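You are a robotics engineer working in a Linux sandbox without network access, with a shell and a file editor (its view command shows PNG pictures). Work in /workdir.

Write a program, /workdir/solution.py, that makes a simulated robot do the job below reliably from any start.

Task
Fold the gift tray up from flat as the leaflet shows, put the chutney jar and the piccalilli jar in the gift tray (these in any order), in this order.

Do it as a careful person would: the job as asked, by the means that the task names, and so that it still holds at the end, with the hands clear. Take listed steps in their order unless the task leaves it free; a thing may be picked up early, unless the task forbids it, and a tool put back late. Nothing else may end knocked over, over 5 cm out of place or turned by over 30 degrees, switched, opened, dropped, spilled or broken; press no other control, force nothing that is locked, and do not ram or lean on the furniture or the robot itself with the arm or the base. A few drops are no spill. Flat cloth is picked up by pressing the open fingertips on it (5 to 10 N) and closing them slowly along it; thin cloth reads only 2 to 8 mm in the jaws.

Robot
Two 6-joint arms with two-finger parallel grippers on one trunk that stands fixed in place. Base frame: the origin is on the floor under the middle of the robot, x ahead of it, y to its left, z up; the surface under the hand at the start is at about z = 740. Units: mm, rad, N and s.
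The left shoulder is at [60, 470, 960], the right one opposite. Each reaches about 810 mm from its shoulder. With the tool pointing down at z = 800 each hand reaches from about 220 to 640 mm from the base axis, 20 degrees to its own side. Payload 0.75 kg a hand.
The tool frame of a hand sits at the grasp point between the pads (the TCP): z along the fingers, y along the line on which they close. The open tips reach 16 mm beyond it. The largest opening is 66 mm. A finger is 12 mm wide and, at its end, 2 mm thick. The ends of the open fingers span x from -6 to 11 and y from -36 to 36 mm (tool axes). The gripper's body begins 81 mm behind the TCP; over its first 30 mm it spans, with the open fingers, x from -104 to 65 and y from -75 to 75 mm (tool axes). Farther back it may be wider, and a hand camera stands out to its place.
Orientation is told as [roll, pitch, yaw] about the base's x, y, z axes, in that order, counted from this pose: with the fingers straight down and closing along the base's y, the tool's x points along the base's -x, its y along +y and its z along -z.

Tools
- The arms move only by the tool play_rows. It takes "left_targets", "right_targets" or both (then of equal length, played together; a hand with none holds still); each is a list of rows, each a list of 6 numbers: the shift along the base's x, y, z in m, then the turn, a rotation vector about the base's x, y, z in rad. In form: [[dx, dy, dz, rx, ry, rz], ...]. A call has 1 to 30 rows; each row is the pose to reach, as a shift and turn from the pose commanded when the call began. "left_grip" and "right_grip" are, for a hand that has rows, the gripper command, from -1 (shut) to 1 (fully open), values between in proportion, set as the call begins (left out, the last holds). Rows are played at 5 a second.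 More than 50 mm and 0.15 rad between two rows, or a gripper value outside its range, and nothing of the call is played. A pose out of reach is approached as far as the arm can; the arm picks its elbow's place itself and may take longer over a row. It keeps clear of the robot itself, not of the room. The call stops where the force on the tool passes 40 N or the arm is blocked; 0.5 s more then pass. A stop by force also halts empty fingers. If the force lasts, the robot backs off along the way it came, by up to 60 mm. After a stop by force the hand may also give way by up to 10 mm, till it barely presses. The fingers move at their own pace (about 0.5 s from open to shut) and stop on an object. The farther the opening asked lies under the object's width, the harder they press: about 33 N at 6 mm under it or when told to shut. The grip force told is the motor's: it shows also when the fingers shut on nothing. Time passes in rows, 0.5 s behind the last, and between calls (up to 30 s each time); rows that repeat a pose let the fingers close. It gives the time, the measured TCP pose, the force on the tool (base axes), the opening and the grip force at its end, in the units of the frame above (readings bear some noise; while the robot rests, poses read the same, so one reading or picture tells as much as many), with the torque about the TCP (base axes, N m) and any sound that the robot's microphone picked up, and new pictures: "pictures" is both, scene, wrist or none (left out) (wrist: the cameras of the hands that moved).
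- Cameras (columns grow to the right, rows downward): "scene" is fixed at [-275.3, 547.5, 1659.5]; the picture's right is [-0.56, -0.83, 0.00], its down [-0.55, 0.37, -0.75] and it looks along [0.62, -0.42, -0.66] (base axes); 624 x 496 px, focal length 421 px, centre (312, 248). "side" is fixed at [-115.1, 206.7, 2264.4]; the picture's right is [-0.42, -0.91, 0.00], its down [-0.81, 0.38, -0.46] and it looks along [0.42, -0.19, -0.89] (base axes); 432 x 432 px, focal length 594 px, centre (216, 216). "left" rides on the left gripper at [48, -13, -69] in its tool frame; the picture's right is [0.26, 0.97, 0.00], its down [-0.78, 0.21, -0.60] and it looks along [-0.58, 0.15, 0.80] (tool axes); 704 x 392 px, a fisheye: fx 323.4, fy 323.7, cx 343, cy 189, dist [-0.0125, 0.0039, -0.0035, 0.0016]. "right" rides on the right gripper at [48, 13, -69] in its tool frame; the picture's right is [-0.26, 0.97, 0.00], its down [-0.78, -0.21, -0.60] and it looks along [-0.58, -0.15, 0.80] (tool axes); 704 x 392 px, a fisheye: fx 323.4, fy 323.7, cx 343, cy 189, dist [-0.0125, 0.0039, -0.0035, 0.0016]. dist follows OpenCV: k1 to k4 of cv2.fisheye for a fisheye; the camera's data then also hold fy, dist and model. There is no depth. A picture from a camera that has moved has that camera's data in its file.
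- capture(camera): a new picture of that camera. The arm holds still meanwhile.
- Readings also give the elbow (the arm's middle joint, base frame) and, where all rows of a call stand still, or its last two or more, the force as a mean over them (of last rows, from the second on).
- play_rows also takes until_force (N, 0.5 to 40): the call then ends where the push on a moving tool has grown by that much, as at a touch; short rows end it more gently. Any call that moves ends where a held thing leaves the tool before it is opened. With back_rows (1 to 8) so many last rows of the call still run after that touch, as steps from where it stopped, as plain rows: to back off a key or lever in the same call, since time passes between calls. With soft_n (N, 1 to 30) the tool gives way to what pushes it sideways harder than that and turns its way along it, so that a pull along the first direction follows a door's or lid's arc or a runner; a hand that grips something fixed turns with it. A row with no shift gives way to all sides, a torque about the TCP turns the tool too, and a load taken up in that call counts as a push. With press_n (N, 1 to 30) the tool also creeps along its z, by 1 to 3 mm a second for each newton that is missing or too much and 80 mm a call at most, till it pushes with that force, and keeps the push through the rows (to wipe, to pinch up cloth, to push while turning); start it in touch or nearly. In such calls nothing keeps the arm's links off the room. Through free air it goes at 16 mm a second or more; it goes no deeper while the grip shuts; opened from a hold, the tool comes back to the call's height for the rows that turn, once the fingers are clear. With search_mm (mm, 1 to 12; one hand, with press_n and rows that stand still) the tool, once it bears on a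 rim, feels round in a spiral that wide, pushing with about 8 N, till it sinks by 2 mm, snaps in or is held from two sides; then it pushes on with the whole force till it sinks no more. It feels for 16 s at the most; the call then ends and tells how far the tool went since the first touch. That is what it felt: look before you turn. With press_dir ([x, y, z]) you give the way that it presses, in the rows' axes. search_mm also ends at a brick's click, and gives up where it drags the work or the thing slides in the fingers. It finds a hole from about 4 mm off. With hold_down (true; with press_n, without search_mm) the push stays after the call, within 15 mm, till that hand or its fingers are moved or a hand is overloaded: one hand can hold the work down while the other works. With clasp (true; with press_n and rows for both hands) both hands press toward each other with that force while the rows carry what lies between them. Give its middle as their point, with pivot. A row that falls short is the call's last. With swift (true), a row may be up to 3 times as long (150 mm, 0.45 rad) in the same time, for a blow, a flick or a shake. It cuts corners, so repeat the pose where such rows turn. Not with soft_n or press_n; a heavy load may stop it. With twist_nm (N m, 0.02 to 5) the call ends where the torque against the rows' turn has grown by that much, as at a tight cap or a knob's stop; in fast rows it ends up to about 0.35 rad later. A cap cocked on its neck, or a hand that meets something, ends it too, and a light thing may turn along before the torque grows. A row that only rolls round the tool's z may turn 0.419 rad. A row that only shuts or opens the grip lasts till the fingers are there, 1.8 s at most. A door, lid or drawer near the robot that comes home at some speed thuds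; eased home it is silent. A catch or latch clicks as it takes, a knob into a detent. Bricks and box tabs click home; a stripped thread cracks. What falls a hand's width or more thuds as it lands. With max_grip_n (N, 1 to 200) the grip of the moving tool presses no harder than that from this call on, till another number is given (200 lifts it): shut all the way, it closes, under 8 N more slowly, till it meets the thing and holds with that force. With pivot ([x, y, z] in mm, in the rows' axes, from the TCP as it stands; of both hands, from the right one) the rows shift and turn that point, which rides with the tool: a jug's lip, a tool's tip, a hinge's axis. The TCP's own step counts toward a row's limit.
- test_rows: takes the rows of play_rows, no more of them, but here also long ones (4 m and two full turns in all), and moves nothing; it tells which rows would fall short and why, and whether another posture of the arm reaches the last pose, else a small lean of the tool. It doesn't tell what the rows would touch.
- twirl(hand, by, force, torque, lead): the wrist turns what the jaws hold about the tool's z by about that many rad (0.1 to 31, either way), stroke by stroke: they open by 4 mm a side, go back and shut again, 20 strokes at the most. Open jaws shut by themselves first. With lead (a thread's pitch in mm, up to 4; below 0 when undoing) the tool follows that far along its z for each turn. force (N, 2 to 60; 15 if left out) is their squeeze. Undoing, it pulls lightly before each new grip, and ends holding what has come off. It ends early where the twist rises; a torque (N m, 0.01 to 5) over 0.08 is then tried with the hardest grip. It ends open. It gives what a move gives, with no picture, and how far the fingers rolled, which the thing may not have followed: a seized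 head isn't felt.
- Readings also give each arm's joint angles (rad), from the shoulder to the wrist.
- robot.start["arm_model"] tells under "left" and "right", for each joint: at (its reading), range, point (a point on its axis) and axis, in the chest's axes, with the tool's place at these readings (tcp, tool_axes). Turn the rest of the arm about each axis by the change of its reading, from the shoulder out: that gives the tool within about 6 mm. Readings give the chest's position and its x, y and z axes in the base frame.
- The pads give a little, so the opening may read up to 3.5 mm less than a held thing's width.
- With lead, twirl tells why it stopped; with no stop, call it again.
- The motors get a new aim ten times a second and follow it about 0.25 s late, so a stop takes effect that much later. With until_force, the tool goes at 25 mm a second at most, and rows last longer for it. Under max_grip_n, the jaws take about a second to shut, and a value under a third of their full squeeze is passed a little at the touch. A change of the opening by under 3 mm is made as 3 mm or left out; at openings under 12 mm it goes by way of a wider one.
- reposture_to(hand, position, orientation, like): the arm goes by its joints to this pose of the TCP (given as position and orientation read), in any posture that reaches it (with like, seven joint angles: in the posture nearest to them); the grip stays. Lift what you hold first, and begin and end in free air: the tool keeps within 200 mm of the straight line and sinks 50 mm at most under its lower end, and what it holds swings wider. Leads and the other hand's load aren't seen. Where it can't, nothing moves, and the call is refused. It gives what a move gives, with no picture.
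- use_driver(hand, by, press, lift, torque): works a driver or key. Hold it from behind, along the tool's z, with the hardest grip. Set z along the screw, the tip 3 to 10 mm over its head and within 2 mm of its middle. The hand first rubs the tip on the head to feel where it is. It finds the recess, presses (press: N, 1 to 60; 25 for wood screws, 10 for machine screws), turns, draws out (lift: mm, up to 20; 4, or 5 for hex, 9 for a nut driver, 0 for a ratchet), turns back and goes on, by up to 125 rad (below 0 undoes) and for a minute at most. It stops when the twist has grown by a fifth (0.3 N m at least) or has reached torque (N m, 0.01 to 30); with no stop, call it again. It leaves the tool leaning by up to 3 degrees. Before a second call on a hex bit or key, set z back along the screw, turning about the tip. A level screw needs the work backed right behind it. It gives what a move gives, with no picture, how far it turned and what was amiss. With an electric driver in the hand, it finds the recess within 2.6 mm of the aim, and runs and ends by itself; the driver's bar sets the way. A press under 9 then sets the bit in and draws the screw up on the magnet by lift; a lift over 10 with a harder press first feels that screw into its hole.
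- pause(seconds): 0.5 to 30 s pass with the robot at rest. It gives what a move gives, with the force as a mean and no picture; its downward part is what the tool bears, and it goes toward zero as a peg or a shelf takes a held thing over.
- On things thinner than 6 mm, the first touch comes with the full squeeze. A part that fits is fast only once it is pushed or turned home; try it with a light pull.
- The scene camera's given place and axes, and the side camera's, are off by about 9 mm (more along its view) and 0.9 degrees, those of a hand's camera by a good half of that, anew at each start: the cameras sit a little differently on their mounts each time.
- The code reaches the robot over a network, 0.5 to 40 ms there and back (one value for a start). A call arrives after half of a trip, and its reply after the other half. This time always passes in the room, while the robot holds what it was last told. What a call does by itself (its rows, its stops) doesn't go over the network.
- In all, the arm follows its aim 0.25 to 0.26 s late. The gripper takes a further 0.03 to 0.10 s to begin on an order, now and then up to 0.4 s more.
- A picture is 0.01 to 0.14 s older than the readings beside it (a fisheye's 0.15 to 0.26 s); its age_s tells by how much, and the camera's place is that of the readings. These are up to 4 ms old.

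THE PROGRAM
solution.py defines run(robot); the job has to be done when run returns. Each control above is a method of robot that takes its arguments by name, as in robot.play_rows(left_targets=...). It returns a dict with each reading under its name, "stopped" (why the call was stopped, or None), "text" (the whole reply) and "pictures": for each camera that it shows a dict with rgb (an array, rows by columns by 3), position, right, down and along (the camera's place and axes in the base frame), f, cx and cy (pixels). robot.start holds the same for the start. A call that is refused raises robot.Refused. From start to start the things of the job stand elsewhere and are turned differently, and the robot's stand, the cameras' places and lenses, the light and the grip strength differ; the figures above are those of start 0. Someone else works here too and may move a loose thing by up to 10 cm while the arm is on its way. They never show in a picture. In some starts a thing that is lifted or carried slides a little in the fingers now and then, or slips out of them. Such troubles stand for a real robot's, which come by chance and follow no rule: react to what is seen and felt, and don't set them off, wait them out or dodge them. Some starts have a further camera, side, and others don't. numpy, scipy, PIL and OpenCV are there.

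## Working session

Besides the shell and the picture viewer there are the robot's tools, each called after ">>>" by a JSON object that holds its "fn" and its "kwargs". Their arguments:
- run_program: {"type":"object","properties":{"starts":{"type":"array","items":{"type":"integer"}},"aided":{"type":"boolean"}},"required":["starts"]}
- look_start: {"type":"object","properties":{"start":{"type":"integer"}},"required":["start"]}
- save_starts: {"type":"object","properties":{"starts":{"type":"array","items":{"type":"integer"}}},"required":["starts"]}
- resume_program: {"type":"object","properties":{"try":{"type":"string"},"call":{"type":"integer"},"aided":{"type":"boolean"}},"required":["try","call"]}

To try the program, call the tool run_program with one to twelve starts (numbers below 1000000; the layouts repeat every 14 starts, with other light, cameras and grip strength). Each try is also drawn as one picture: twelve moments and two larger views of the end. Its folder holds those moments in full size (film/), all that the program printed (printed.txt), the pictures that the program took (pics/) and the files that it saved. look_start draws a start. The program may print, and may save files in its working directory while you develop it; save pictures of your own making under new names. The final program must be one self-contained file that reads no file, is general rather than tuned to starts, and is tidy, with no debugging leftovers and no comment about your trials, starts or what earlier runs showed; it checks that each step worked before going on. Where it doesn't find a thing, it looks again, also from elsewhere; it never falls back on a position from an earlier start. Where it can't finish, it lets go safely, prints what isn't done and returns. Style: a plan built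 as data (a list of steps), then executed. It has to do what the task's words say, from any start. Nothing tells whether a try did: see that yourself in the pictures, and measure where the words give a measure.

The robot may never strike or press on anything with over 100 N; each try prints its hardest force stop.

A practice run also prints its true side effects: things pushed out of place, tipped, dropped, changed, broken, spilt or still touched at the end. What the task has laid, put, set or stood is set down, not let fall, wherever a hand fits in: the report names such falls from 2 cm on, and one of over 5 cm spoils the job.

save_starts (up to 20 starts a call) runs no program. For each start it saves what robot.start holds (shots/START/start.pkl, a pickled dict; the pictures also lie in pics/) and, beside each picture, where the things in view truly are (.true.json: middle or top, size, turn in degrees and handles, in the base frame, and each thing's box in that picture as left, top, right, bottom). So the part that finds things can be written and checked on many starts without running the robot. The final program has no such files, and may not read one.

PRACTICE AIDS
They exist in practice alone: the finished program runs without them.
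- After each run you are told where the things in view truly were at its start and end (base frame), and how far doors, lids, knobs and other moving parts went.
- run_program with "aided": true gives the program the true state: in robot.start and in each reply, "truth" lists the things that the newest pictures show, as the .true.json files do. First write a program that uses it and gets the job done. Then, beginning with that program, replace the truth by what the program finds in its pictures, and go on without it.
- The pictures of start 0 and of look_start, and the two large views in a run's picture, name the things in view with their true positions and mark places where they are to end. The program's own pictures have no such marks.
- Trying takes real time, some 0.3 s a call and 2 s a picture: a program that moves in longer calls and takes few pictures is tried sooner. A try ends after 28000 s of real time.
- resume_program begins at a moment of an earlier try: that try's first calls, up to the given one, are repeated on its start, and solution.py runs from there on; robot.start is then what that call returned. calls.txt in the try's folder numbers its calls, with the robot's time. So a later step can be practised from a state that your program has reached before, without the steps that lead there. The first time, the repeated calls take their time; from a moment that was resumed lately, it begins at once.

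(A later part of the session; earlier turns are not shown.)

>>> {"fn": "run_program", "kwargs": {"starts": [28,29,30,32,34,37,39,41], "aided": true}}

```text
start 28: the program ran to its end; ended at 216 s after 96 calls; force stops 1, the hardest at 40 N; side effects: gifttray is still touched; picture: runs/033_start28/film.png
truly, at the start (base frame, mm): gift tray middle [451.0, -65.0, 741.0], turned 98.0 degrees; chutney jar middle [680.0, 243.0, 762.0], turned 179.0 degrees; gift tray inside top [447.0, -65.0, 742.0], turned 98.0 degrees; piccalilli jar middle [333.0, -403.0, 762.0], turned -117.0 degrees; gift tray left back ear middle [385.0, -182.0, 741.0], turned to 0.0 degrees (shut 90.0, open 0.0); gift tray left wall top middle [469.0, -204.0, 741.0], turned to -0.0 degrees (shut 90.0, open 0.0); gift tray left inner wall middle [473.0, -232.0, 741.0], turned to -0.0 degrees (shut 90.0, open 0.0); gift tray left outer wall middle [466.0, -176.0, 741.0], turned to 0.0 degrees (shut 90.0, open 0.0); gift tray back wall middle [370.0, -76.0, 741.0], turned to -0.0 degrees (shut 90.0, open 0.0); gift tray left front ear middle [545.0, -161.0, 741.0], turned to -0.0 degrees (shut 90.0, open 0.0); gift tray front wall middle [532.0, -54.0, 741.0], turned to -0.0 degrees (shut 90.0, open 0.0); gift tray right back ear middle [357.0, 32.0, 741.0], turned to -0.0 degrees (shut 90.0, open 0.0); gift tray right outer wall middle [436.0, 46.0, 741.0], turned to 0.0 degrees (shut 90.0, open 0.0); gift tray right wall top middle [433.0, 74.0, 741.0], turned to -0.0 degrees (shut 90.0, open 0.0); gift tray right front ear middle [517.0, 53.0, 741.0], turned to -0.0 degrees (shut 90.0, open 0.0); gift tray right inner wall middle [429.0, 102.0, 741.0], turned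 to -0.0 degrees (shut 90.0, open 0.0)
truly, at the end (base frame, mm): gift tray middle [310.0, -77.0, 1025.0], turned -154.0 degrees; chutney jar middle [503.0, 432.0, 762.0], turned 179.0 degrees; gift tray inside top [311.0, -80.0, 1023.0], turned -154.0 degrees; piccalilli jar middle [333.0, -403.0, 762.0], turned -117.0 degrees; gift tray back wall middle [336.0, -134.0, 973.0], turned to 12.0 degrees (shut 90.0, open 0.0); gift tray right back ear middle [239.0, -180.0, 976.0], turned to 0.5 degrees (shut 90.0, open 0.0); gift tray right outer wall middle [209.0, -126.0, 1027.0], turned to 0.0 degrees (shut 90.0, open 0.0); gift tray right wall top middle [183.0, -138.0, 1027.0], turned to 0.3 degrees (shut 90.0, open 0.0); gift tray right inner wall middle [158.0, -150.0, 1028.0], turned to 0.0 degrees (shut 90.0, open 0.0); gift tray left back ear middle [433.0, -86.0, 972.0], turned to 0.2 degrees (shut 90.0, open 0.0); gift tray front wall middle [284.0, -23.0, 1081.0], turned to 0.1 degrees (shut 90.0, open 0.0); gift tray right front ear middle [188.0, -71.0, 1082.0], turned to 0.5 degrees (shut 90.0, open 0.0); gift tray left outer wall middle [410.0, -28.0, 1023.0], turned to -1.0 degrees (shut 90.0, open 0.0); gift tray left front ear middle [382.0, 23.0, 1079.0], turned to 0.5 degrees (shut 90.0, open 0.0); gift tray left wall top middle [435.0, -15.0, 1022.0], turned to -0.2 degrees (shut 90.0, open 0.0); gift tray left inner wall middle [460.0, -3.0, 1021.0], turned to -0.1 degrees (shut 90.0, open 0.0)
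truly, parts that move: gift tray left back ear turns from 90 (shut) to 0 (open) degrees: 0 at the start, 0 to 0.4 on the way, 0.2 at the end; gift tray left wall top turns from 90 (shut) to 0 (open) degrees: -0 at the start, -0.2 to -0 on the way, -0.2 at the end; gift tray left inner wall turns from 90 (shut) to 0 (open) degrees: -0 at the start, -0.1 to -0 on the way, -0.1 at the end; gift tray left outer wall turns from 90 (shut) to 0 (open) degrees: 0 at the start, -1 to 0.5 on the way, -1 at the end; gift tray back wall turns from 90 (shut) to 0 (open) degrees: -0 at the start, -0.1 to 34.6 on the way, 12 at the end; gift tray left front ear turns from 90 (shut) to 0 (open) degrees: -0 at the start, -0 to 0.6 on the way, 0.5 at the end; gift tray front wall turns from 90 (shut) to 0 (open) degrees: -0 at the start, -0.1 to 0.3 on the way, 0.1 at the end; gift tray right back ear turns from 90 (shut) to 0 (open) degrees: -0 at the start, -0 to 0.6 on the way, 0.5 at the end
P: Not done: lift the edge of the long wall on the right; lift the edge of the long wall o

start 29: the program ran to its end; ended at 238 s after 118 calls; force stops 3, the hardest at 40 N; side effects: none; picture: runs/033_start29/film.png
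truly, at the start (base frame, mm): gift tray middle [417.0, 4.0, 741.0], turned -123.0 degrees; chutney jar middle [358.0, 240.0, 762.0], turned -173.0 degrees; gift tray inside top [421.0, 2.0, 742.0], turned -123.0 degrees; piccalilli jar middle [450.0, -316.0, 762.0], turned 27.0 degrees; gift tray right inner wall middle [326.0, -137.0, 741.0], turned to -0.0 degrees (shut 90.0, open 0.0); gift tray right wall top middle [341.0, -114.0, 741.0], turned to -0.0 degrees (shut 90.0, open 0.0); gift tray right outer wall middle [356.0, -90.0, 741.0], turned to 0.0 degrees (shut 90.0, open 0.0); gift tray right front ear middle [291.0, -43.0, 741.0], turned to -0.0 degrees (shut 90.0, open 0.0); gift tray right back ear middle [426.0, -130.0, 741.0], turned to -0.0 degrees (shut 90.0, open 0.0); gift tray left front ear middle [409.0, 138.0, 741.0], turned to -0.0 degrees (shut 90.0, open 0.0); gift tray front wall middle [348.0, 49.0, 741.0], turned to -0.0 degrees (shut 90.0, open 0.0); gift tray left outer wall middle [478.0, 98.0, 741.0], turned to 0.0 degrees (shut 90.0, open 0.0); gift tray left wall top middle [494.0, 121.0, 741.0], turned to -0.0 degrees (shut 90.0, open 0.0); gift tray back wall middle [486.0, -41.0, 741.0], turned to -0.0 degrees (shut 90.0, open 0.0); gift tray left inner wall middle [509.0, 145.0, 741.0], turned to -0.0 degrees (shut 90.0, open 0.0); gift tray left back ear middle [544.0, 50.0, 741.0], turned to 0.0 degrees (shut 90.0, open 0.0)
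truly, at the end (base frame, mm): gift tray middle [388.0, 18.0, 741.0], turned 178.0 degrees; chutney jar middle [357.0, 430.0, 762.0], turned -173.0 degrees; gift tray inside top [388.0, 14.0, 742.0], turned 178.0 degrees; piccalilli jar middle [435.0, -422.0, 762.0], turned 28.0 degrees; gift tray front wall middle [390.0, 100.0, 741.0], turned to 0.1 degrees (shut 90.0, open 0.0); gift tray back wall middle [385.0, -64.0, 742.0], turned to 1.9 degrees (shut 90.0, open 0.0); gift tray right front ear middle [282.0, 102.0, 741.0], turned to 0.4 degrees (shut 90.0, open 0.0); gift tray left front ear middle [498.0, 95.0, 741.0], turned to 0.7 degrees (shut 90.0, open 0.0); gift tray left back ear middle [493.0, -66.0, 742.0], turned to 1.0 degrees (shut 90.0, open 0.0); gift tray right back ear middle [278.0, -59.0, 742.0], turned to 0.6 degrees (shut 90.0, open 0.0); gift tray right outer wall middle [276.0, 21.0, 741.0], turned to 0.2 degrees (shut 90.0, open 0.0); gift tray left outer wall middle [500.0, 15.0, 741.0], turned to 0.2 degrees (shut 90.0, open 0.0); gift tray right wall top middle [248.0, 22.0, 741.0], turned to -0.0 degrees (shut 90.0, open 0.0); gift tray left wall top middle [528.0, 14.0, 741.0], turned to -0.0 degrees (shut 90.0, open 0.0); gift tray right inner wall middle [220.0, 23.0, 741.0], turned to -0.0 degrees (shut 90.0, open 0.0); gift tray left inner wall middle [556.0, 13.0, 741.0], turned to -0.0 degrees (shut 90.0, open 0.0)
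truly, parts that move: gift tray right inner wall turns from 90 (shut) to 0 (open) degrees: -0 at the start, -0 to -0 on the way, -0 at the end; gift tray right wall top turns from 90 (shut) to 0 (open) degrees: -0 at the start, -0 to -0 on the way, -0 at the end; gift tray right outer wall turns from 90 (shut) to 0 (open) degrees: 0 at the start, 0 to 0.3 on the way, 0.2 at the end; gift tray right front ear turns from 90 (shut) to 0 (open) degrees: -0 at the start, -0 to 0.4 on the way, 0.4 at the end; gift tray right back ear turns from 90 (shut) to 0 (open) degrees: -0 at the start, -0 to 0.6 on the way, 0.6 at the end; gift tray left front ear turns from 90 (shut) to 0 (open) degrees: -0 at the start, -0 to 0.7 on the way, 0.7 at the end; gift tray front wall turns from 90 (shut) to 0 (open) degrees: -0 at the start, -0.1 to 0.1 on the way, 0.1 at the end; gift tray left outer wall turns from 90 (shut) to 0 (open) degrees: 0 at the start, 0 to 0.3 on the way, 0.2 at the end
P: Not done: lift the edge of the long wall on the right; lift the edge of the long wall o

start 30: the program ran to its end; ended at 535 s after 240 calls; force stops 6, the hardest at 40 N; side effects: none; picture: runs/033_start30/film.png
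truly, at the start (base frame, mm): gift tray middle [474.0, 33.0, 741.0], turned 91.0 degrees; chutney jar middle [283.0, 237.0, 762.0], turned -19.0 degrees; gift tray inside top [470.0, 33.0, 742.0], turned 91.0 degrees; piccalilli jar middle [439.0, -322.0, 762.0], turned -104.0 degrees; gift tray right back ear middle [391.0, 139.0, 741.0], turned to -0.0 degrees (shut 90.0, open 0.0); gift tray left back ear middle [395.0, -76.0, 741.0], turned to 0.0 degrees (shut 90.0, open 0.0); gift tray right wall top middle [471.0, 174.0, 741.0], turned to -0.0 degrees (shut 90.0, open 0.0); gift tray left inner wall middle [477.0, -135.0, 741.0], turned to -0.0 degrees (shut 90.0, open 0.0); gift tray right inner wall middle [470.0, 201.0, 741.0], turned to -0.0 degrees (shut 90.0, open 0.0); gift tray right outer wall middle [471.0, 145.0, 741.0], turned to 0.0 degrees (shut 90.0, open 0.0); gift tray left wall top middle [477.0, -107.0, 741.0], turned to -0.0 degrees (shut 90.0, open 0.0); gift tray left outer wall middle [476.0, -79.0, 741.0], turned to 0.0 degrees (shut 90.0, open 0.0); gift tray back wall middle [392.0, 32.0, 741.0], turned to -0.0 degrees (shut 90.0, open 0.0); gift tray right front ear middle [552.0, 143.0, 741.0], turned to -0.0 degrees (shut 90.0, open 0.0); gift tray left front ear middle [556.0, -73.0, 741.0], turned to -0.0 degrees (shut 90.0, open 0.0); gift tray front wall middle [556.0, 35.0, 741.0], turned to -0.0 degrees (shut 90.0, open 0.0)
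truly, at the end (base frame, mm): gift tray middle [383.0, 2.0, 741.0], turned -90.0 degrees; chutney jar middle [351.0, 427.0, 762.0], turned -19.0 degrees; gift tray inside top [387.0, 2.0, 742.0], turned -90.0 degrees; piccalilli jar middle [435.0, -417.0, 762.0], turned -104.0 degrees; gift tray left front ear middle [320.0, 109.0, 765.0], turned to -15.3 degrees (shut 90.0, open 0.0); gift tray right inner wall middle [384.0, -166.0, 742.0], turned to -0.0 degrees (shut 90.0, open 0.0); gift tray right front ear middle [321.0, -105.0, 765.0], turned to -15.3 degrees (shut 90.0, open 0.0); gift tray right back ear middle [446.0, -105.0, 765.0], turned to -12.6 degrees (shut 90.0, open 0.0); gift tray right wall top middle [384.0, -138.0, 742.0], turned to 0.1 degrees (shut 90.0, open 0.0); gift tray left inner wall middle [382.0, 170.0, 741.0], turned to -0.1 degrees (shut 90.0, open 0.0); gift tray left back ear middle [445.0, 109.0, 765.0], turned to -12.6 degrees (shut 90.0, open 0.0); gift tray left wall top middle [383.0, 142.0, 741.0], turned to -0.1 degrees (shut 90.0, open 0.0); gift tray right outer wall middle [384.0, -110.0, 741.0], turned to 0.8 degrees (shut 90.0, open 0.0); gift tray left outer wall middle [383.0, 114.0, 741.0], turned to -0.0 degrees (shut 90.0, open 0.0); gift tray front wall middle [327.0, 2.0, 767.0], turned to 89.2 degrees (shut 90.0, open 0.0); gift tray back wall middle [440.0, 2.0, 767.0], turned to 88.7 degrees (shut 90.0, open 0.0)
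truly, parts that move: gift tray right back ear turns from 90 (shut) to 0 (open) degrees: -0 at the start, -27.7 to 0.4 on the way, -12.6 at the end; gift tray left back ear turns from 90 (shut) to 0 (open) degrees: 0 at the start, -27.7 to 1 on the way, -12.6 at the end; gift tray right wall top turns from 90 (shut) to 0 (open) degrees: -0 at the start, -0 to 0.2 on the way, 0.1 at the end; gift tray left inner wall turns from 90 (shut) to 0 (open) degrees: -0 at the start, -0.2 to 0.1 on the way, -0.1 at the end; gift tray right inner wall turns from 90 (shut) to 0 (open) degrees: -0 at the start, -0 to 0.1 on the way, -0 at the end; gift tray right outer wall turns from 90 (shut) to 0 (open) degrees: 0 at the start, 0 to 1.2 on the way, 0.8 at the end; gift tray left wall top turns from 90 (shut) to 0 (open) degrees: -0 at the start, -0.3 to 0.1 on the way, -0.1 at the end; gift tray left outer wall turns from 90 (shut) to 0 (open) degrees: 0 at the start, 0 to 0.6 on the way, -0 at the end
P: Not done: lift the edge of the flap on the right; lift the edge of the flap on the left

start 32: the program ran to its end; ended at 146 s after 78 calls; force stops 0; side effects: none; picture: runs/033_start32/film.png
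truly, at the start (base frame, mm): gift tray middle [349.0, -135.0, 741.0], turned 5.0 degrees; chutney jar middle [310.0, 237.0, 762.0], turned -15.0 degrees; gift tray inside top [349.0, -131.0, 742.0], turned 5.0 degrees; piccalilli jar middle [361.0, -379.0, 762.0], turned -94.0 degrees; gift tray back wall middle [342.0, -53.0, 741.0], turned to -0.0 degrees (shut 90.0, open 0.0); gift tray right back ear middle [449.0, -45.0, 741.0], turned to -0.0 degrees (shut 90.0, open 0.0); gift tray left back ear middle [235.0, -65.0, 741.0], turned to 0.0 degrees (shut 90.0, open 0.0); gift tray right front ear middle [464.0, -205.0, 741.0], turned to -0.0 degrees (shut 90.0, open 0.0); gift tray front wall middle [357.0, -217.0, 741.0], turned to -0.0 degrees (shut 90.0, open 0.0); gift tray right outer wall middle [461.0, -125.0, 741.0], turned to 0.0 degrees (shut 90.0, open 0.0); gift tray right wall top middle [489.0, -122.0, 741.0], turned to -0.0 degrees (shut 90.0, open 0.0); gift tray left outer wall middle [238.0, -145.0, 741.0], turned to 0.0 degrees (shut 90.0, open 0.0); gift tray right inner wall middle [517.0, -120.0, 741.0], turned to -0.0 degrees (shut 90.0, open 0.0); gift tray left wall top middle [210.0, -148.0, 741.0], turned to -0.0 degrees (shut 90.0, open 0.0); gift tray left inner wall middle [182.0, -150.0, 741.0], turned to -0.0 degrees (shut 90.0, open 0.0); gift tray left front ear middle [249.0, -225.0, 741.0], turned to -0.0 degrees (shut 90.0, open 0.0)
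truly, at the end (base frame, mm): gift tray middle [349.0, -135.0, 741.0], turned 5.0 degrees; chutney jar middle [347.0, 429.0, 762.0], turned -16.0 degrees; gift tray inside top [349.0, -131.0, 742.0], turned 5.0 degrees; piccalilli jar middle [353.0, -430.0, 762.0], turned -94.0 degrees; gift tray front wall middle [357.0, -217.0, 741.0], turned to -0.0 degrees (shut 90.0, open 0.0); gift tray right outer wall middle [461.0, -125.0, 741.0], turned to 0.0 degrees (shut 90.0, open 0.0); gift tray right front ear middle [464.0, -205.0, 741.0], turned to -0.0 degrees (shut 90.0, open 0.0); gift tray back wall middle [342.0, -53.0, 741.0], turned to -0.0 degrees (shut 90.0, open 0.0); gift tray right wall top middle [489.0, -122.0, 741.0], turned to -0.0 degrees (shut 90.0, open 0.0); gift tray left outer wall middle [238.0, -145.0, 741.0], turned to 0.0 degrees (shut 90.0, open 0.0); gift tray left front ear middle [249.0, -225.0, 741.0], turned to -0.0 degrees (shut 90.0, open 0.0); gift tray right back ear middle [449.0, -45.0, 741.0], turned to -0.0 degrees (shut 90.0, open 0.0); gift tray right inner wall middle [517.0, -120.0, 741.0], turned to -0.0 degrees (shut 90.0, open 0.0); gift tray left wall top middle [210.0, -148.0, 741.0], turned to -0.0 degrees (shut 90.0, open 0.0); gift tray left back ear middle [235.0, -65.0, 741.0], turned to 0.0 degrees (shut 90.0, open 0.0); gift tray left inner wall middle [182.0, -150.0, 741.0], turned to -0.0 degrees (shut 90.0, open 0.0)
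truly, parts that move: gift tray back wall turns from 90 (shut) to 0 (open) degrees: -0 at the start, -0 to -0 on the way, -0 at the end; gift tray right back ear turns from 90 (shut) to 0 (open) degrees: -0 at the start, -0 to -0 on the way, -0 at the end; gift tray left back ear turns from 90 (shut) to 0 (open) degrees: 0 at the start, 0 to 0 on the way, 0 at the end; gift tray right front ear turns from 90 (shut) to 0 (open) degrees: -0 at the start, -0 to -0 on the way, -0 at the end; gift tray front wall turns from 90 (shut) to 0 (open) degrees: -0 at the start, -0 to -0 on the way, -0 at the end; gift tray right outer wall turns from 90 (shut) to 0 (open) degrees: 0 at the start, 0 to 0 on the way, 0 at the end; gift tray right wall top turns from 90 (shut) to 0 (open) degrees: -0 at the start, -0 to -0 on the way, -0 at the end; gift tray left outer wall turns from 90 (shut) to 0 (open) degrees: 0 at the start, 0 to 0 on the way, 0 at the end
P: Not done: clear the right jar out of the way; slide the flat tray between the hands; li

start 34: the program ran to its end; ended at 246 s after 116 calls; force stops 1, the hardest at 40 N; side effects: none; picture: runs/033_start34/film.png
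truly, at the start (base frame, mm): gift tray middle [372.0, -61.0, 741.0], turned -24.0 degrees; chutney jar middle [451.0, 257.0, 762.0], turned -40.0 degrees; gift tray inside top [374.0, -58.0, 742.0], turned -24.0 degrees; piccalilli jar middle [547.0, -341.0, 762.0], turned 119.0 degrees; gift tray left back ear middle [306.0, 56.0, 741.0], turned to 0.0 degrees (shut 90.0, open 0.0); gift tray back wall middle [405.0, 14.0, 741.0], turned to -0.0 degrees (shut 90.0, open 0.0); gift tray left outer wall middle [270.0, -16.0, 741.0], turned to 0.0 degrees (shut 90.0, open 0.0); gift tray left wall top middle [244.0, -5.0, 741.0], turned to -0.0 degrees (shut 90.0, open 0.0); gift tray left inner wall middle [218.0, 6.0, 741.0], turned to -0.0 degrees (shut 90.0, open 0.0); gift tray right front ear middle [439.0, -178.0, 741.0], turned to -0.0 degrees (shut 90.0, open 0.0); gift tray front wall middle [339.0, -137.0, 741.0], turned to -0.0 degrees (shut 90.0, open 0.0); gift tray right back ear middle [503.0, -31.0, 741.0], turned to -0.0 degrees (shut 90.0, open 0.0); gift tray right outer wall middle [475.0, -106.0, 741.0], turned to 0.0 degrees (shut 90.0, open 0.0); gift tray left front ear middle [241.0, -92.0, 741.0], turned to -0.0 degrees (shut 90.0, open 0.0); gift tray right wall top middle [501.0, -118.0, 741.0], turned to -0.0 degrees (shut 90.0, open 0.0); gift tray right inner wall middle [526.0, -129.0, 741.0], turned to -0.0 degrees (shut 90.0, open 0.0)
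truly, at the end (base frame, mm): gift tray middle [374.0, -13.0, 741.0], turned -5.0 degrees; chutney jar middle [428.0, 417.0, 762.0], turned -40.0 degrees; gift tray inside top [375.0, -9.0, 742.0], turned -5.0 degrees; piccalilli jar middle [547.0, -341.0, 762.0], turned 119.0 degrees; gift tray front wall middle [368.0, -94.0, 747.0], turned to 12.5 degrees (shut 90.0, open 0.0); gift tray back wall middle [381.0, 69.0, 741.0], turned to 0.9 degrees (shut 90.0, open 0.0); gift tray right front ear middle [475.0, -101.0, 746.0], turned to -0.0 degrees (shut 90.0, open 0.0); gift tray left back ear middle [274.0, 77.0, 742.0], turned to 1.2 degrees (shut 90.0, open 0.0); gift tray left front ear middle [260.0, -83.0, 747.0], turned to 0.8 degrees (shut 90.0, open 0.0); gift tray right back ear middle [489.0, 58.0, 742.0], turned to 0.7 degrees (shut 90.0, open 0.0); gift tray right outer wall middle [486.0, -22.0, 741.0], turned to 0.3 degrees (shut 90.0, open 0.0); gift tray left outer wall middle [263.0, -3.0, 741.0], turned to 0.0 degrees (shut 90.0, open 0.0); gift tray right wall top middle [514.0, -24.0, 741.0], turned to -0.1 degrees (shut 90.0, open 0.0); gift tray left wall top middle [235.0, -1.0, 741.0], turned to 0.0 degrees (shut 90.0, open 0.0); gift tray right inner wall middle [542.0, -27.0, 741.0], turned to -0.1 degrees (shut 90.0, open 0.0); gift tray left inner wall middle [207.0, 2.0, 741.0], turned to -0.0 degrees (shut 90.0, open 0.0)
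truly, parts that move: gift tray left back ear turns from 90 (shut) to 0 (open) degrees: 0 at the start, 0 to 1.2 on the way, 1.2 at the end; gift tray back wall turns from 90 (shut) to 0 (open) degrees: -0 at the start, -0.2 to 0.9 on the way, 0.9 at the end; gift tray left outer wall turns from 90 (shut) to 0 (open) degrees: 0 at the start, 0 to 0.7 on the way, 0 at the end; gift tray left wall top turns from 90 (shut) to 0 (open) degrees: -0 at the start, -0 to -0 on the way, 0 at the end; gift tray left inner wall turns from 90 (shut) to 0 (open) degrees: -0 at the start, -0 to -0 on the way, -0 at the end; gift tray right front ear turns from 90 (shut) to 0 (open) degrees: -0 at the start, -0 to 0.5 on the way, -0 at the end; gift tray front wall turns from 90 (shut) to 0 (open) degrees: -0 at the start, -0.1 to 36.7 on the way, 12.5 at the end; gift tray right back ear turns from 90 (shut) to 0 (open) degrees: -0 at the start, -0 to 0.8 on the way, 0.7 at the end
P: Not done: lift the edge of the long wall on the left; raise the long wall on the right;

start 37: the program ran to its end; ended at 430 s after 182 calls; force stops 2, the hardest at 40 N; side effects: none; picture: runs/033_start37/film.png
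truly, at the start (base frame, mm): gift tray middle [444.0, -152.0, 741.0], turned 81.0 degrees; chutney jar middle [536.0, 233.0, 762.0], turned 99.0 degrees; gift tray inside top [440.0, -152.0, 742.0], turned 81.0 degrees; piccalilli jar middle [327.0, -512.0, 762.0], turned -21.0 degrees; gift tray right back ear middle [381.0, -34.0, 741.0], turned to -0.0 degrees (shut 90.0, open 0.0); gift tray left inner wall middle [419.0, -319.0, 741.0], turned to -0.0 degrees (shut 90.0, open 0.0); gift tray right inner wall middle [470.0, 14.0, 741.0], turned to -0.0 degrees (shut 90.0, open 0.0); gift tray left wall top middle [423.0, -291.0, 741.0], turned to -0.0 degrees (shut 90.0, open 0.0); gift tray right wall top middle [466.0, -14.0, 741.0], turned to -0.0 degrees (shut 90.0, open 0.0); gift tray left outer wall middle [427.0, -263.0, 741.0], turned to 0.0 degrees (shut 90.0, open 0.0); gift tray left back ear middle [348.0, -247.0, 741.0], turned to 0.0 degrees (shut 90.0, open 0.0); gift tray right outer wall middle [462.0, -42.0, 741.0], turned to 0.0 degrees (shut 90.0, open 0.0); gift tray left front ear middle [507.0, -271.0, 741.0], turned to -0.0 degrees (shut 90.0, open 0.0); gift tray back wall middle [363.0, -140.0, 741.0], turned to -0.0 degrees (shut 90.0, open 0.0); gift tray right front ear middle [540.0, -58.0, 741.0], turned to -0.0 degrees (shut 90.0, open 0.0); gift tray front wall middle [526.0, -165.0, 741.0], turned to -0.0 degrees (shut 90.0, open 0.0)
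truly, at the end (base frame, mm): gift tray middle [378.0, 1.0, 741.0], turned 90.0 degrees; chutney jar middle [506.0, 421.0, 762.0], turned 99.0 degrees; gift tray inside top [374.0, 1.0, 742.0], turned 90.0 degrees; piccalilli jar middle [327.0, -512.0, 762.0], turned -21.0 degrees; gift tray left back ear middle [316.0, -105.0, 765.0], turned to -12.6 degrees (shut 90.0, open 0.0); gift tray right back ear middle [317.0, 109.0, 765.0], turned to -12.6 degrees (shut 90.0, open 0.0); gift tray left inner wall middle [377.0, -167.0, 742.0], turned to 0.0 degrees (shut 90.0, open 0.0); gift tray left front ear middle [440.0, -106.0, 765.0], turned to -15.4 degrees (shut 90.0, open 0.0); gift tray right inner wall middle [379.0, 170.0, 741.0], turned to -0.1 degrees (shut 90.0, open 0.0); gift tray left wall top middle [377.0, -139.0, 742.0], turned to 0.1 degrees (shut 90.0, open 0.0); gift tray right wall top middle [379.0, 142.0, 741.0], turned to -0.1 degrees (shut 90.0, open 0.0); gift tray right front ear middle [442.0, 108.0, 765.0], turned to -15.4 degrees (shut 90.0, open 0.0); gift tray left outer wall middle [377.0, -111.0, 741.0], turned to 0.8 degrees (shut 90.0, open 0.0); gift tray right outer wall middle [379.0, 113.0, 741.0], turned to 0.1 degrees (shut 90.0, open 0.0); gift tray back wall middle [322.0, 2.0, 767.0], turned to 89.3 degrees (shut 90.0, open 0.0); gift tray front wall middle [434.0, 1.0, 767.0], turned to 89.7 degrees (shut 90.0, open 0.0)
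truly, parts that move: gift tray right back ear turns from 90 (shut) to 0 (open) degrees: -0 at the start, -27.7 to 0.7 on the way, -12.6 at the end; gift tray left inner wall turns from 90 (shut) to 0 (open) degrees: -0 at the start, -0 to -0 on the way, 0 at the end; gift tray right inner wall turns from 90 (shut) to 0 (open) degrees: -0 at the start, -0.2 to -0 on the way, -0.1 at the end; gift tray left wall top turns from 90 (shut) to 0 (open) degrees: -0 at the start, -0 to 0.1 on the way, 0.1 at the end; gift tray right wall top turns from 90 (shut) to 0 (open) degrees: -0 at the start, -0.2 to 0.8 on the way, -0.1 at the end; gift tray left outer wall turns from 90 (shut) to 0 (open) degrees: 0 at the start, 0 to 1.2 on the way, 0.8 at the end; gift tray left back ear turns from 90 (shut) to 0 (open) degrees: 0 at the start, -27.7 to 0.4 on the way, -12.6 at the end; gift tray right outer wall turns from 90 (shut) to 0 (open) degrees: 0 at the start, 0 to 0.6 on the way, 0.1 at the end
P: Not done: lift the edge of the flap on the right; lift the edge of the flap on the left

start 39: the program ran to its end; ended at 258 s after 119 calls; force stops 4, the hardest at 40 N; side effects: gifttray is still touched; gifttray back is still touched; picture: runs/033_start39/film.png
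truly, at the start (base frame, mm): gift tray middle [401.0, -32.0, 741.0], turned 16.0 degrees; chutney jar middle [456.0, 213.0, 762.0], turned 161.0 degrees; gift tray inside top [400.0, -28.0, 742.0], turned 16.0 degrees; piccalilli jar middle [236.0, -280.0, 762.0], turned -87.0 degrees; gift tray left front ear middle [320.0, -139.0, 741.0], turned to -0.0 degrees (shut 90.0, open 0.0); gift tray front wall middle [424.0, -111.0, 741.0], turned to -0.0 degrees (shut 90.0, open 0.0); gift tray back wall middle [379.0, 47.0, 741.0], turned to -0.0 degrees (shut 90.0, open 0.0); gift tray left outer wall middle [294.0, -63.0, 741.0], turned to 0.0 degrees (shut 90.0, open 0.0); gift tray left wall top middle [267.0, -71.0, 741.0], turned to -0.0 degrees (shut 90.0, open 0.0); gift tray left back ear middle [276.0, 16.0, 741.0], turned to 0.0 degrees (shut 90.0, open 0.0); gift tray left inner wall middle [240.0, -78.0, 741.0], turned to -0.0 degrees (shut 90.0, open 0.0); gift tray right front ear middle [527.0, -79.0, 741.0], turned to -0.0 degrees (shut 90.0, open 0.0); gift tray right back ear middle [483.0, 76.0, 741.0], turned to -0.0 degrees (shut 90.0, open 0.0); gift tray right outer wall middle [509.0, -1.0, 741.0], turned to 0.0 degrees (shut 90.0, open 0.0); gift tray right wall top middle [536.0, 7.0, 741.0], turned to -0.0 degrees (shut 90.0, open 0.0); gift tray right inner wall middle [563.0, 15.0, 741.0], turned to -0.0 degrees (shut 90.0, open 0.0)
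truly, at the end (base frame, mm): gift tray middle [303.0, 81.0, 1022.0], turned -24.0 degrees; chutney jar middle [434.0, 416.0, 762.0], turned 161.0 degrees; gift tray inside top [305.0, 85.0, 1020.0], turned -24.0 degrees; piccalilli jar middle [236.0, -280.0, 762.0], turned -87.0 degrees; gift tray back wall middle [330.0, 142.0, 974.0], turned to 9.4 degrees (shut 90.0, open 0.0); gift tray left back ear middle [232.0, 185.0, 976.0], turned to 0.6 degrees (shut 90.0, open 0.0); gift tray left outer wall middle [201.0, 127.0, 1023.0], turned to 0.3 degrees (shut 90.0, open 0.0); gift tray left wall top middle [176.0, 139.0, 1023.0], turned to -0.0 degrees (shut 90.0, open 0.0); gift tray left inner wall middle [150.0, 151.0, 1024.0], turned to -0.0 degrees (shut 90.0, open 0.0); gift tray right back ear middle [428.0, 96.0, 974.0], turned to 0.5 degrees (shut 90.0, open 0.0); gift tray front wall middle [279.0, 27.0, 1077.0], turned to 13.5 degrees (shut 90.0, open 0.0); gift tray left front ear middle [181.0, 72.0, 1077.0], turned to 0.2 degrees (shut 90.0, open 0.0); gift tray right outer wall middle [405.0, 35.0, 1021.0], turned to 0.3 degrees (shut 90.0, open 0.0); gift tray right front ear middle [378.0, -17.0, 1075.0], turned to -0.1 degrees (shut 90.0, open 0.0); gift tray right wall top middle [431.0, 24.0, 1021.0], turned to -0.1 degrees (shut 90.0, open 0.0); gift tray right inner wall middle [457.0, 12.0, 1020.0], turned to -0.2 degrees (shut 90.0, open 0.0)
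truly, parts that move: gift tray left front ear turns from 90 (shut) to 0 (open) degrees: -0 at the start, -0 to 0.4 on the way, 0.2 at the end; gift tray front wall turns from 90 (shut) to 0 (open) degrees: -0 at the start, -0.1 to 36.7 on the way, 13.5 at the end; gift tray back wall turns from 90 (shut) to 0 (open) degrees: -0 at the start, -0.1 to 27.3 on the way, 9.4 at the end; gift tray left outer wall turns from 90 (shut) to 0 (open) degrees: 0 at the start, 0 to 0.9 on the way, 0.3 at the end; gift tray left wall top turns from 90 (shut) to 0 (open) degrees: -0 at the start, -0 to -0 on the way, -0 at the end; gift tray left back ear turns from 90 (shut) to 0 (open) degrees: 0 at the start, 0 to 0.7 on the way, 0.6 at the end; gift tray left inner wall turns from 90 (shut) to 0 (open) degrees: -0 at the start, -0 to -0 on the way, -0 at the end; gift tray right front ear turns from 90 (shut) to 0 (open) degrees: -0 at the start, -0.1 to 0.4 on the way, -0.1 at the end
P: Not done: lift the edge of the long wall on the left; raise the long wall on the right;

start 41: the program ran to its end; ended at 717 s after 313 calls; force stops 0; side effects: none; picture: runs/033_start41/film.png
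truly, at the start (base frame, mm): gift tray middle [499.0, 17.0, 741.0], turned -71.0 degrees; chutney jar middle [514.0, 251.0, 762.0], turned -79.0 degrees; gift tray inside top [503.0, 18.0, 742.0], turned -71.0 degrees; piccalilli jar middle [313.0, -286.0, 762.0], turned -16.0 degrees; gift tray left front ear middle [388.0, 94.0, 741.0], turned to -0.0 degrees (shut 90.0, open 0.0); gift tray left wall top middle [454.0, 150.0, 741.0], turned to -0.0 degrees (shut 90.0, open 0.0); gift tray left inner wall middle [445.0, 176.0, 741.0], turned to -0.0 degrees (shut 90.0, open 0.0); gift tray right front ear middle [458.0, -111.0, 741.0], turned to -0.0 degrees (shut 90.0, open 0.0); gift tray left outer wall middle [463.0, 123.0, 741.0], turned to 0.0 degrees (shut 90.0, open 0.0); gift tray front wall middle [421.0, -9.0, 741.0], turned to -0.0 degrees (shut 90.0, open 0.0); gift tray left back ear middle [541.0, 145.0, 741.0], turned to 0.0 degrees (shut 90.0, open 0.0); gift tray right outer wall middle [535.0, -89.0, 741.0], turned to 0.0 degrees (shut 90.0, open 0.0); gift tray right wall top middle [544.0, -116.0, 741.0], turned to -0.0 degrees (shut 90.0, open 0.0); gift tray right inner wall middle [553.0, -142.0, 741.0], turned to -0.0 degrees (shut 90.0, open 0.0); gift tray back wall middle [577.0, 43.0, 741.0], turned to -0.0 degrees (shut 90.0, open 0.0); gift tray right back ear middle [610.0, -59.0, 741.0], turned to -0.0 degrees (shut 90.0, open 0.0)
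truly, at the end (base frame, mm): gift tray middle [377.0, -10.0, 741.0], turned -90.0 degrees; chutney jar middle [375.0, 25.0, 764.0], turned -162.0 degrees; gift tray inside top [381.0, -10.0, 742.0], turned -90.0 degrees; piccalilli jar middle [380.0, -46.0, 764.0], turned 65.0 degrees; gift tray right wall top middle [378.0, -94.0, 793.0], turned to 87.3 degrees (shut 90.0, open 0.0); gift tray left wall top middle [377.0, 74.0, 793.0], turned to 87.9 degrees (shut 90.0, open 0.0); gift tray right outer wall middle [378.0, -96.0, 767.0], turned to 89.5 degrees (shut 90.0, open 0.0); gift tray right inner wall middle [378.0, -91.0, 768.0], turned to 92.4 degrees (shut 90.0, open 0.0); gift tray right back ear middle [409.0, -94.0, 766.0], turned to 89.5 degrees (shut 90.0, open 0.0); gift tray right front ear middle [346.0, -94.0, 766.0], turned to 89.5 degrees (shut 90.0, open 0.0); gift tray left outer wall middle [377.0, 76.0, 767.0], turned to 89.5 degrees (shut 90.0, open 0.0); gift tray left inner wall middle [377.0, 71.0, 768.0], turned to 92.5 degrees (shut 90.0, open 0.0); gift tray left front ear middle [345.0, 74.0, 766.0], turned to 89.5 degrees (shut 90.0, open 0.0); gift tray left back ear middle [409.0, 74.0, 766.0], turned to 89.5 degrees (shut 90.0, open 0.0); gift tray back wall middle [434.0, -10.0, 767.0], turned to 89.2 degrees (shut 90.0, open 0.0); gift tray front wall middle [321.0, -10.0, 767.0], turned to 89.2 degrees (shut 90.0, open 0.0)
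truly, parts that move: gift tray left front ear turns from 90 (shut) to 0 (open) degrees: -0 at the start, -27.8 to 155 on the way, 89.5 at the end; gift tray left wall top turns from 90 (shut) to 0 (open) degrees: -0 at the start, -0.1 to 102.8 on the way, 87.9 at the end; gift tray left inner wall turns from 90 (shut) to 0 (open) degrees: -0 at the start, -0.5 to 106.7 on the way, 92.5 at the end; gift tray right front ear turns from 90 (shut) to 0 (open) degrees: -0 at the start, -27.8 to 161 on the way, 89.5 at the end; gift tray left outer wall turns from 90 (shut) to 0 (open) degrees: 0 at the start, -0.2 to 90.5 on the way, 89.5 at the end; gift tray front wall turns from 90 (shut) to 0 (open) degrees: -0 at the start, -0.1 to 148.8 on the way, 89.2 at the end; gift tray left back ear turns from 90 (shut) to 0 (open) degrees: 0 at the start, -27.7 to 155.5 on the way, 89.5 at the end; gift tray right outer wall turns from 90 (shut) to 0 (open) degrees: 0 at the start, -0.2 to 90.6 on the way, 89.5 at the end
P: The tray is folded and holds both jars.
```

```bash
cd /workdir && ls && ls runs | tail -20 && wc -l src/*.py
```

```text
__pycache__
exp
pics
runs
shots
solution.py
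src
start0
tools
view
022_start9
023_start2
023_start9
024_start9
025_start9
026_start9
027_start9
028_start9
029_start9
030_start9
031_start9
032_start9
033_start28
033_start29
033_start30
033_start32
033_start34
033_start37
033_start39
033_start41
   90 src/a_math.py
  471 src/b_vision.py
   77 src/c_kin.py
  195 src/d_rig.py
   96 src/e_job.py
  317 src/f_fold.py
  150 src/g_jars.py
   81 src/h_plan.py
  102 src/lab.py
  131 src/xlib.py
 1710 total
```

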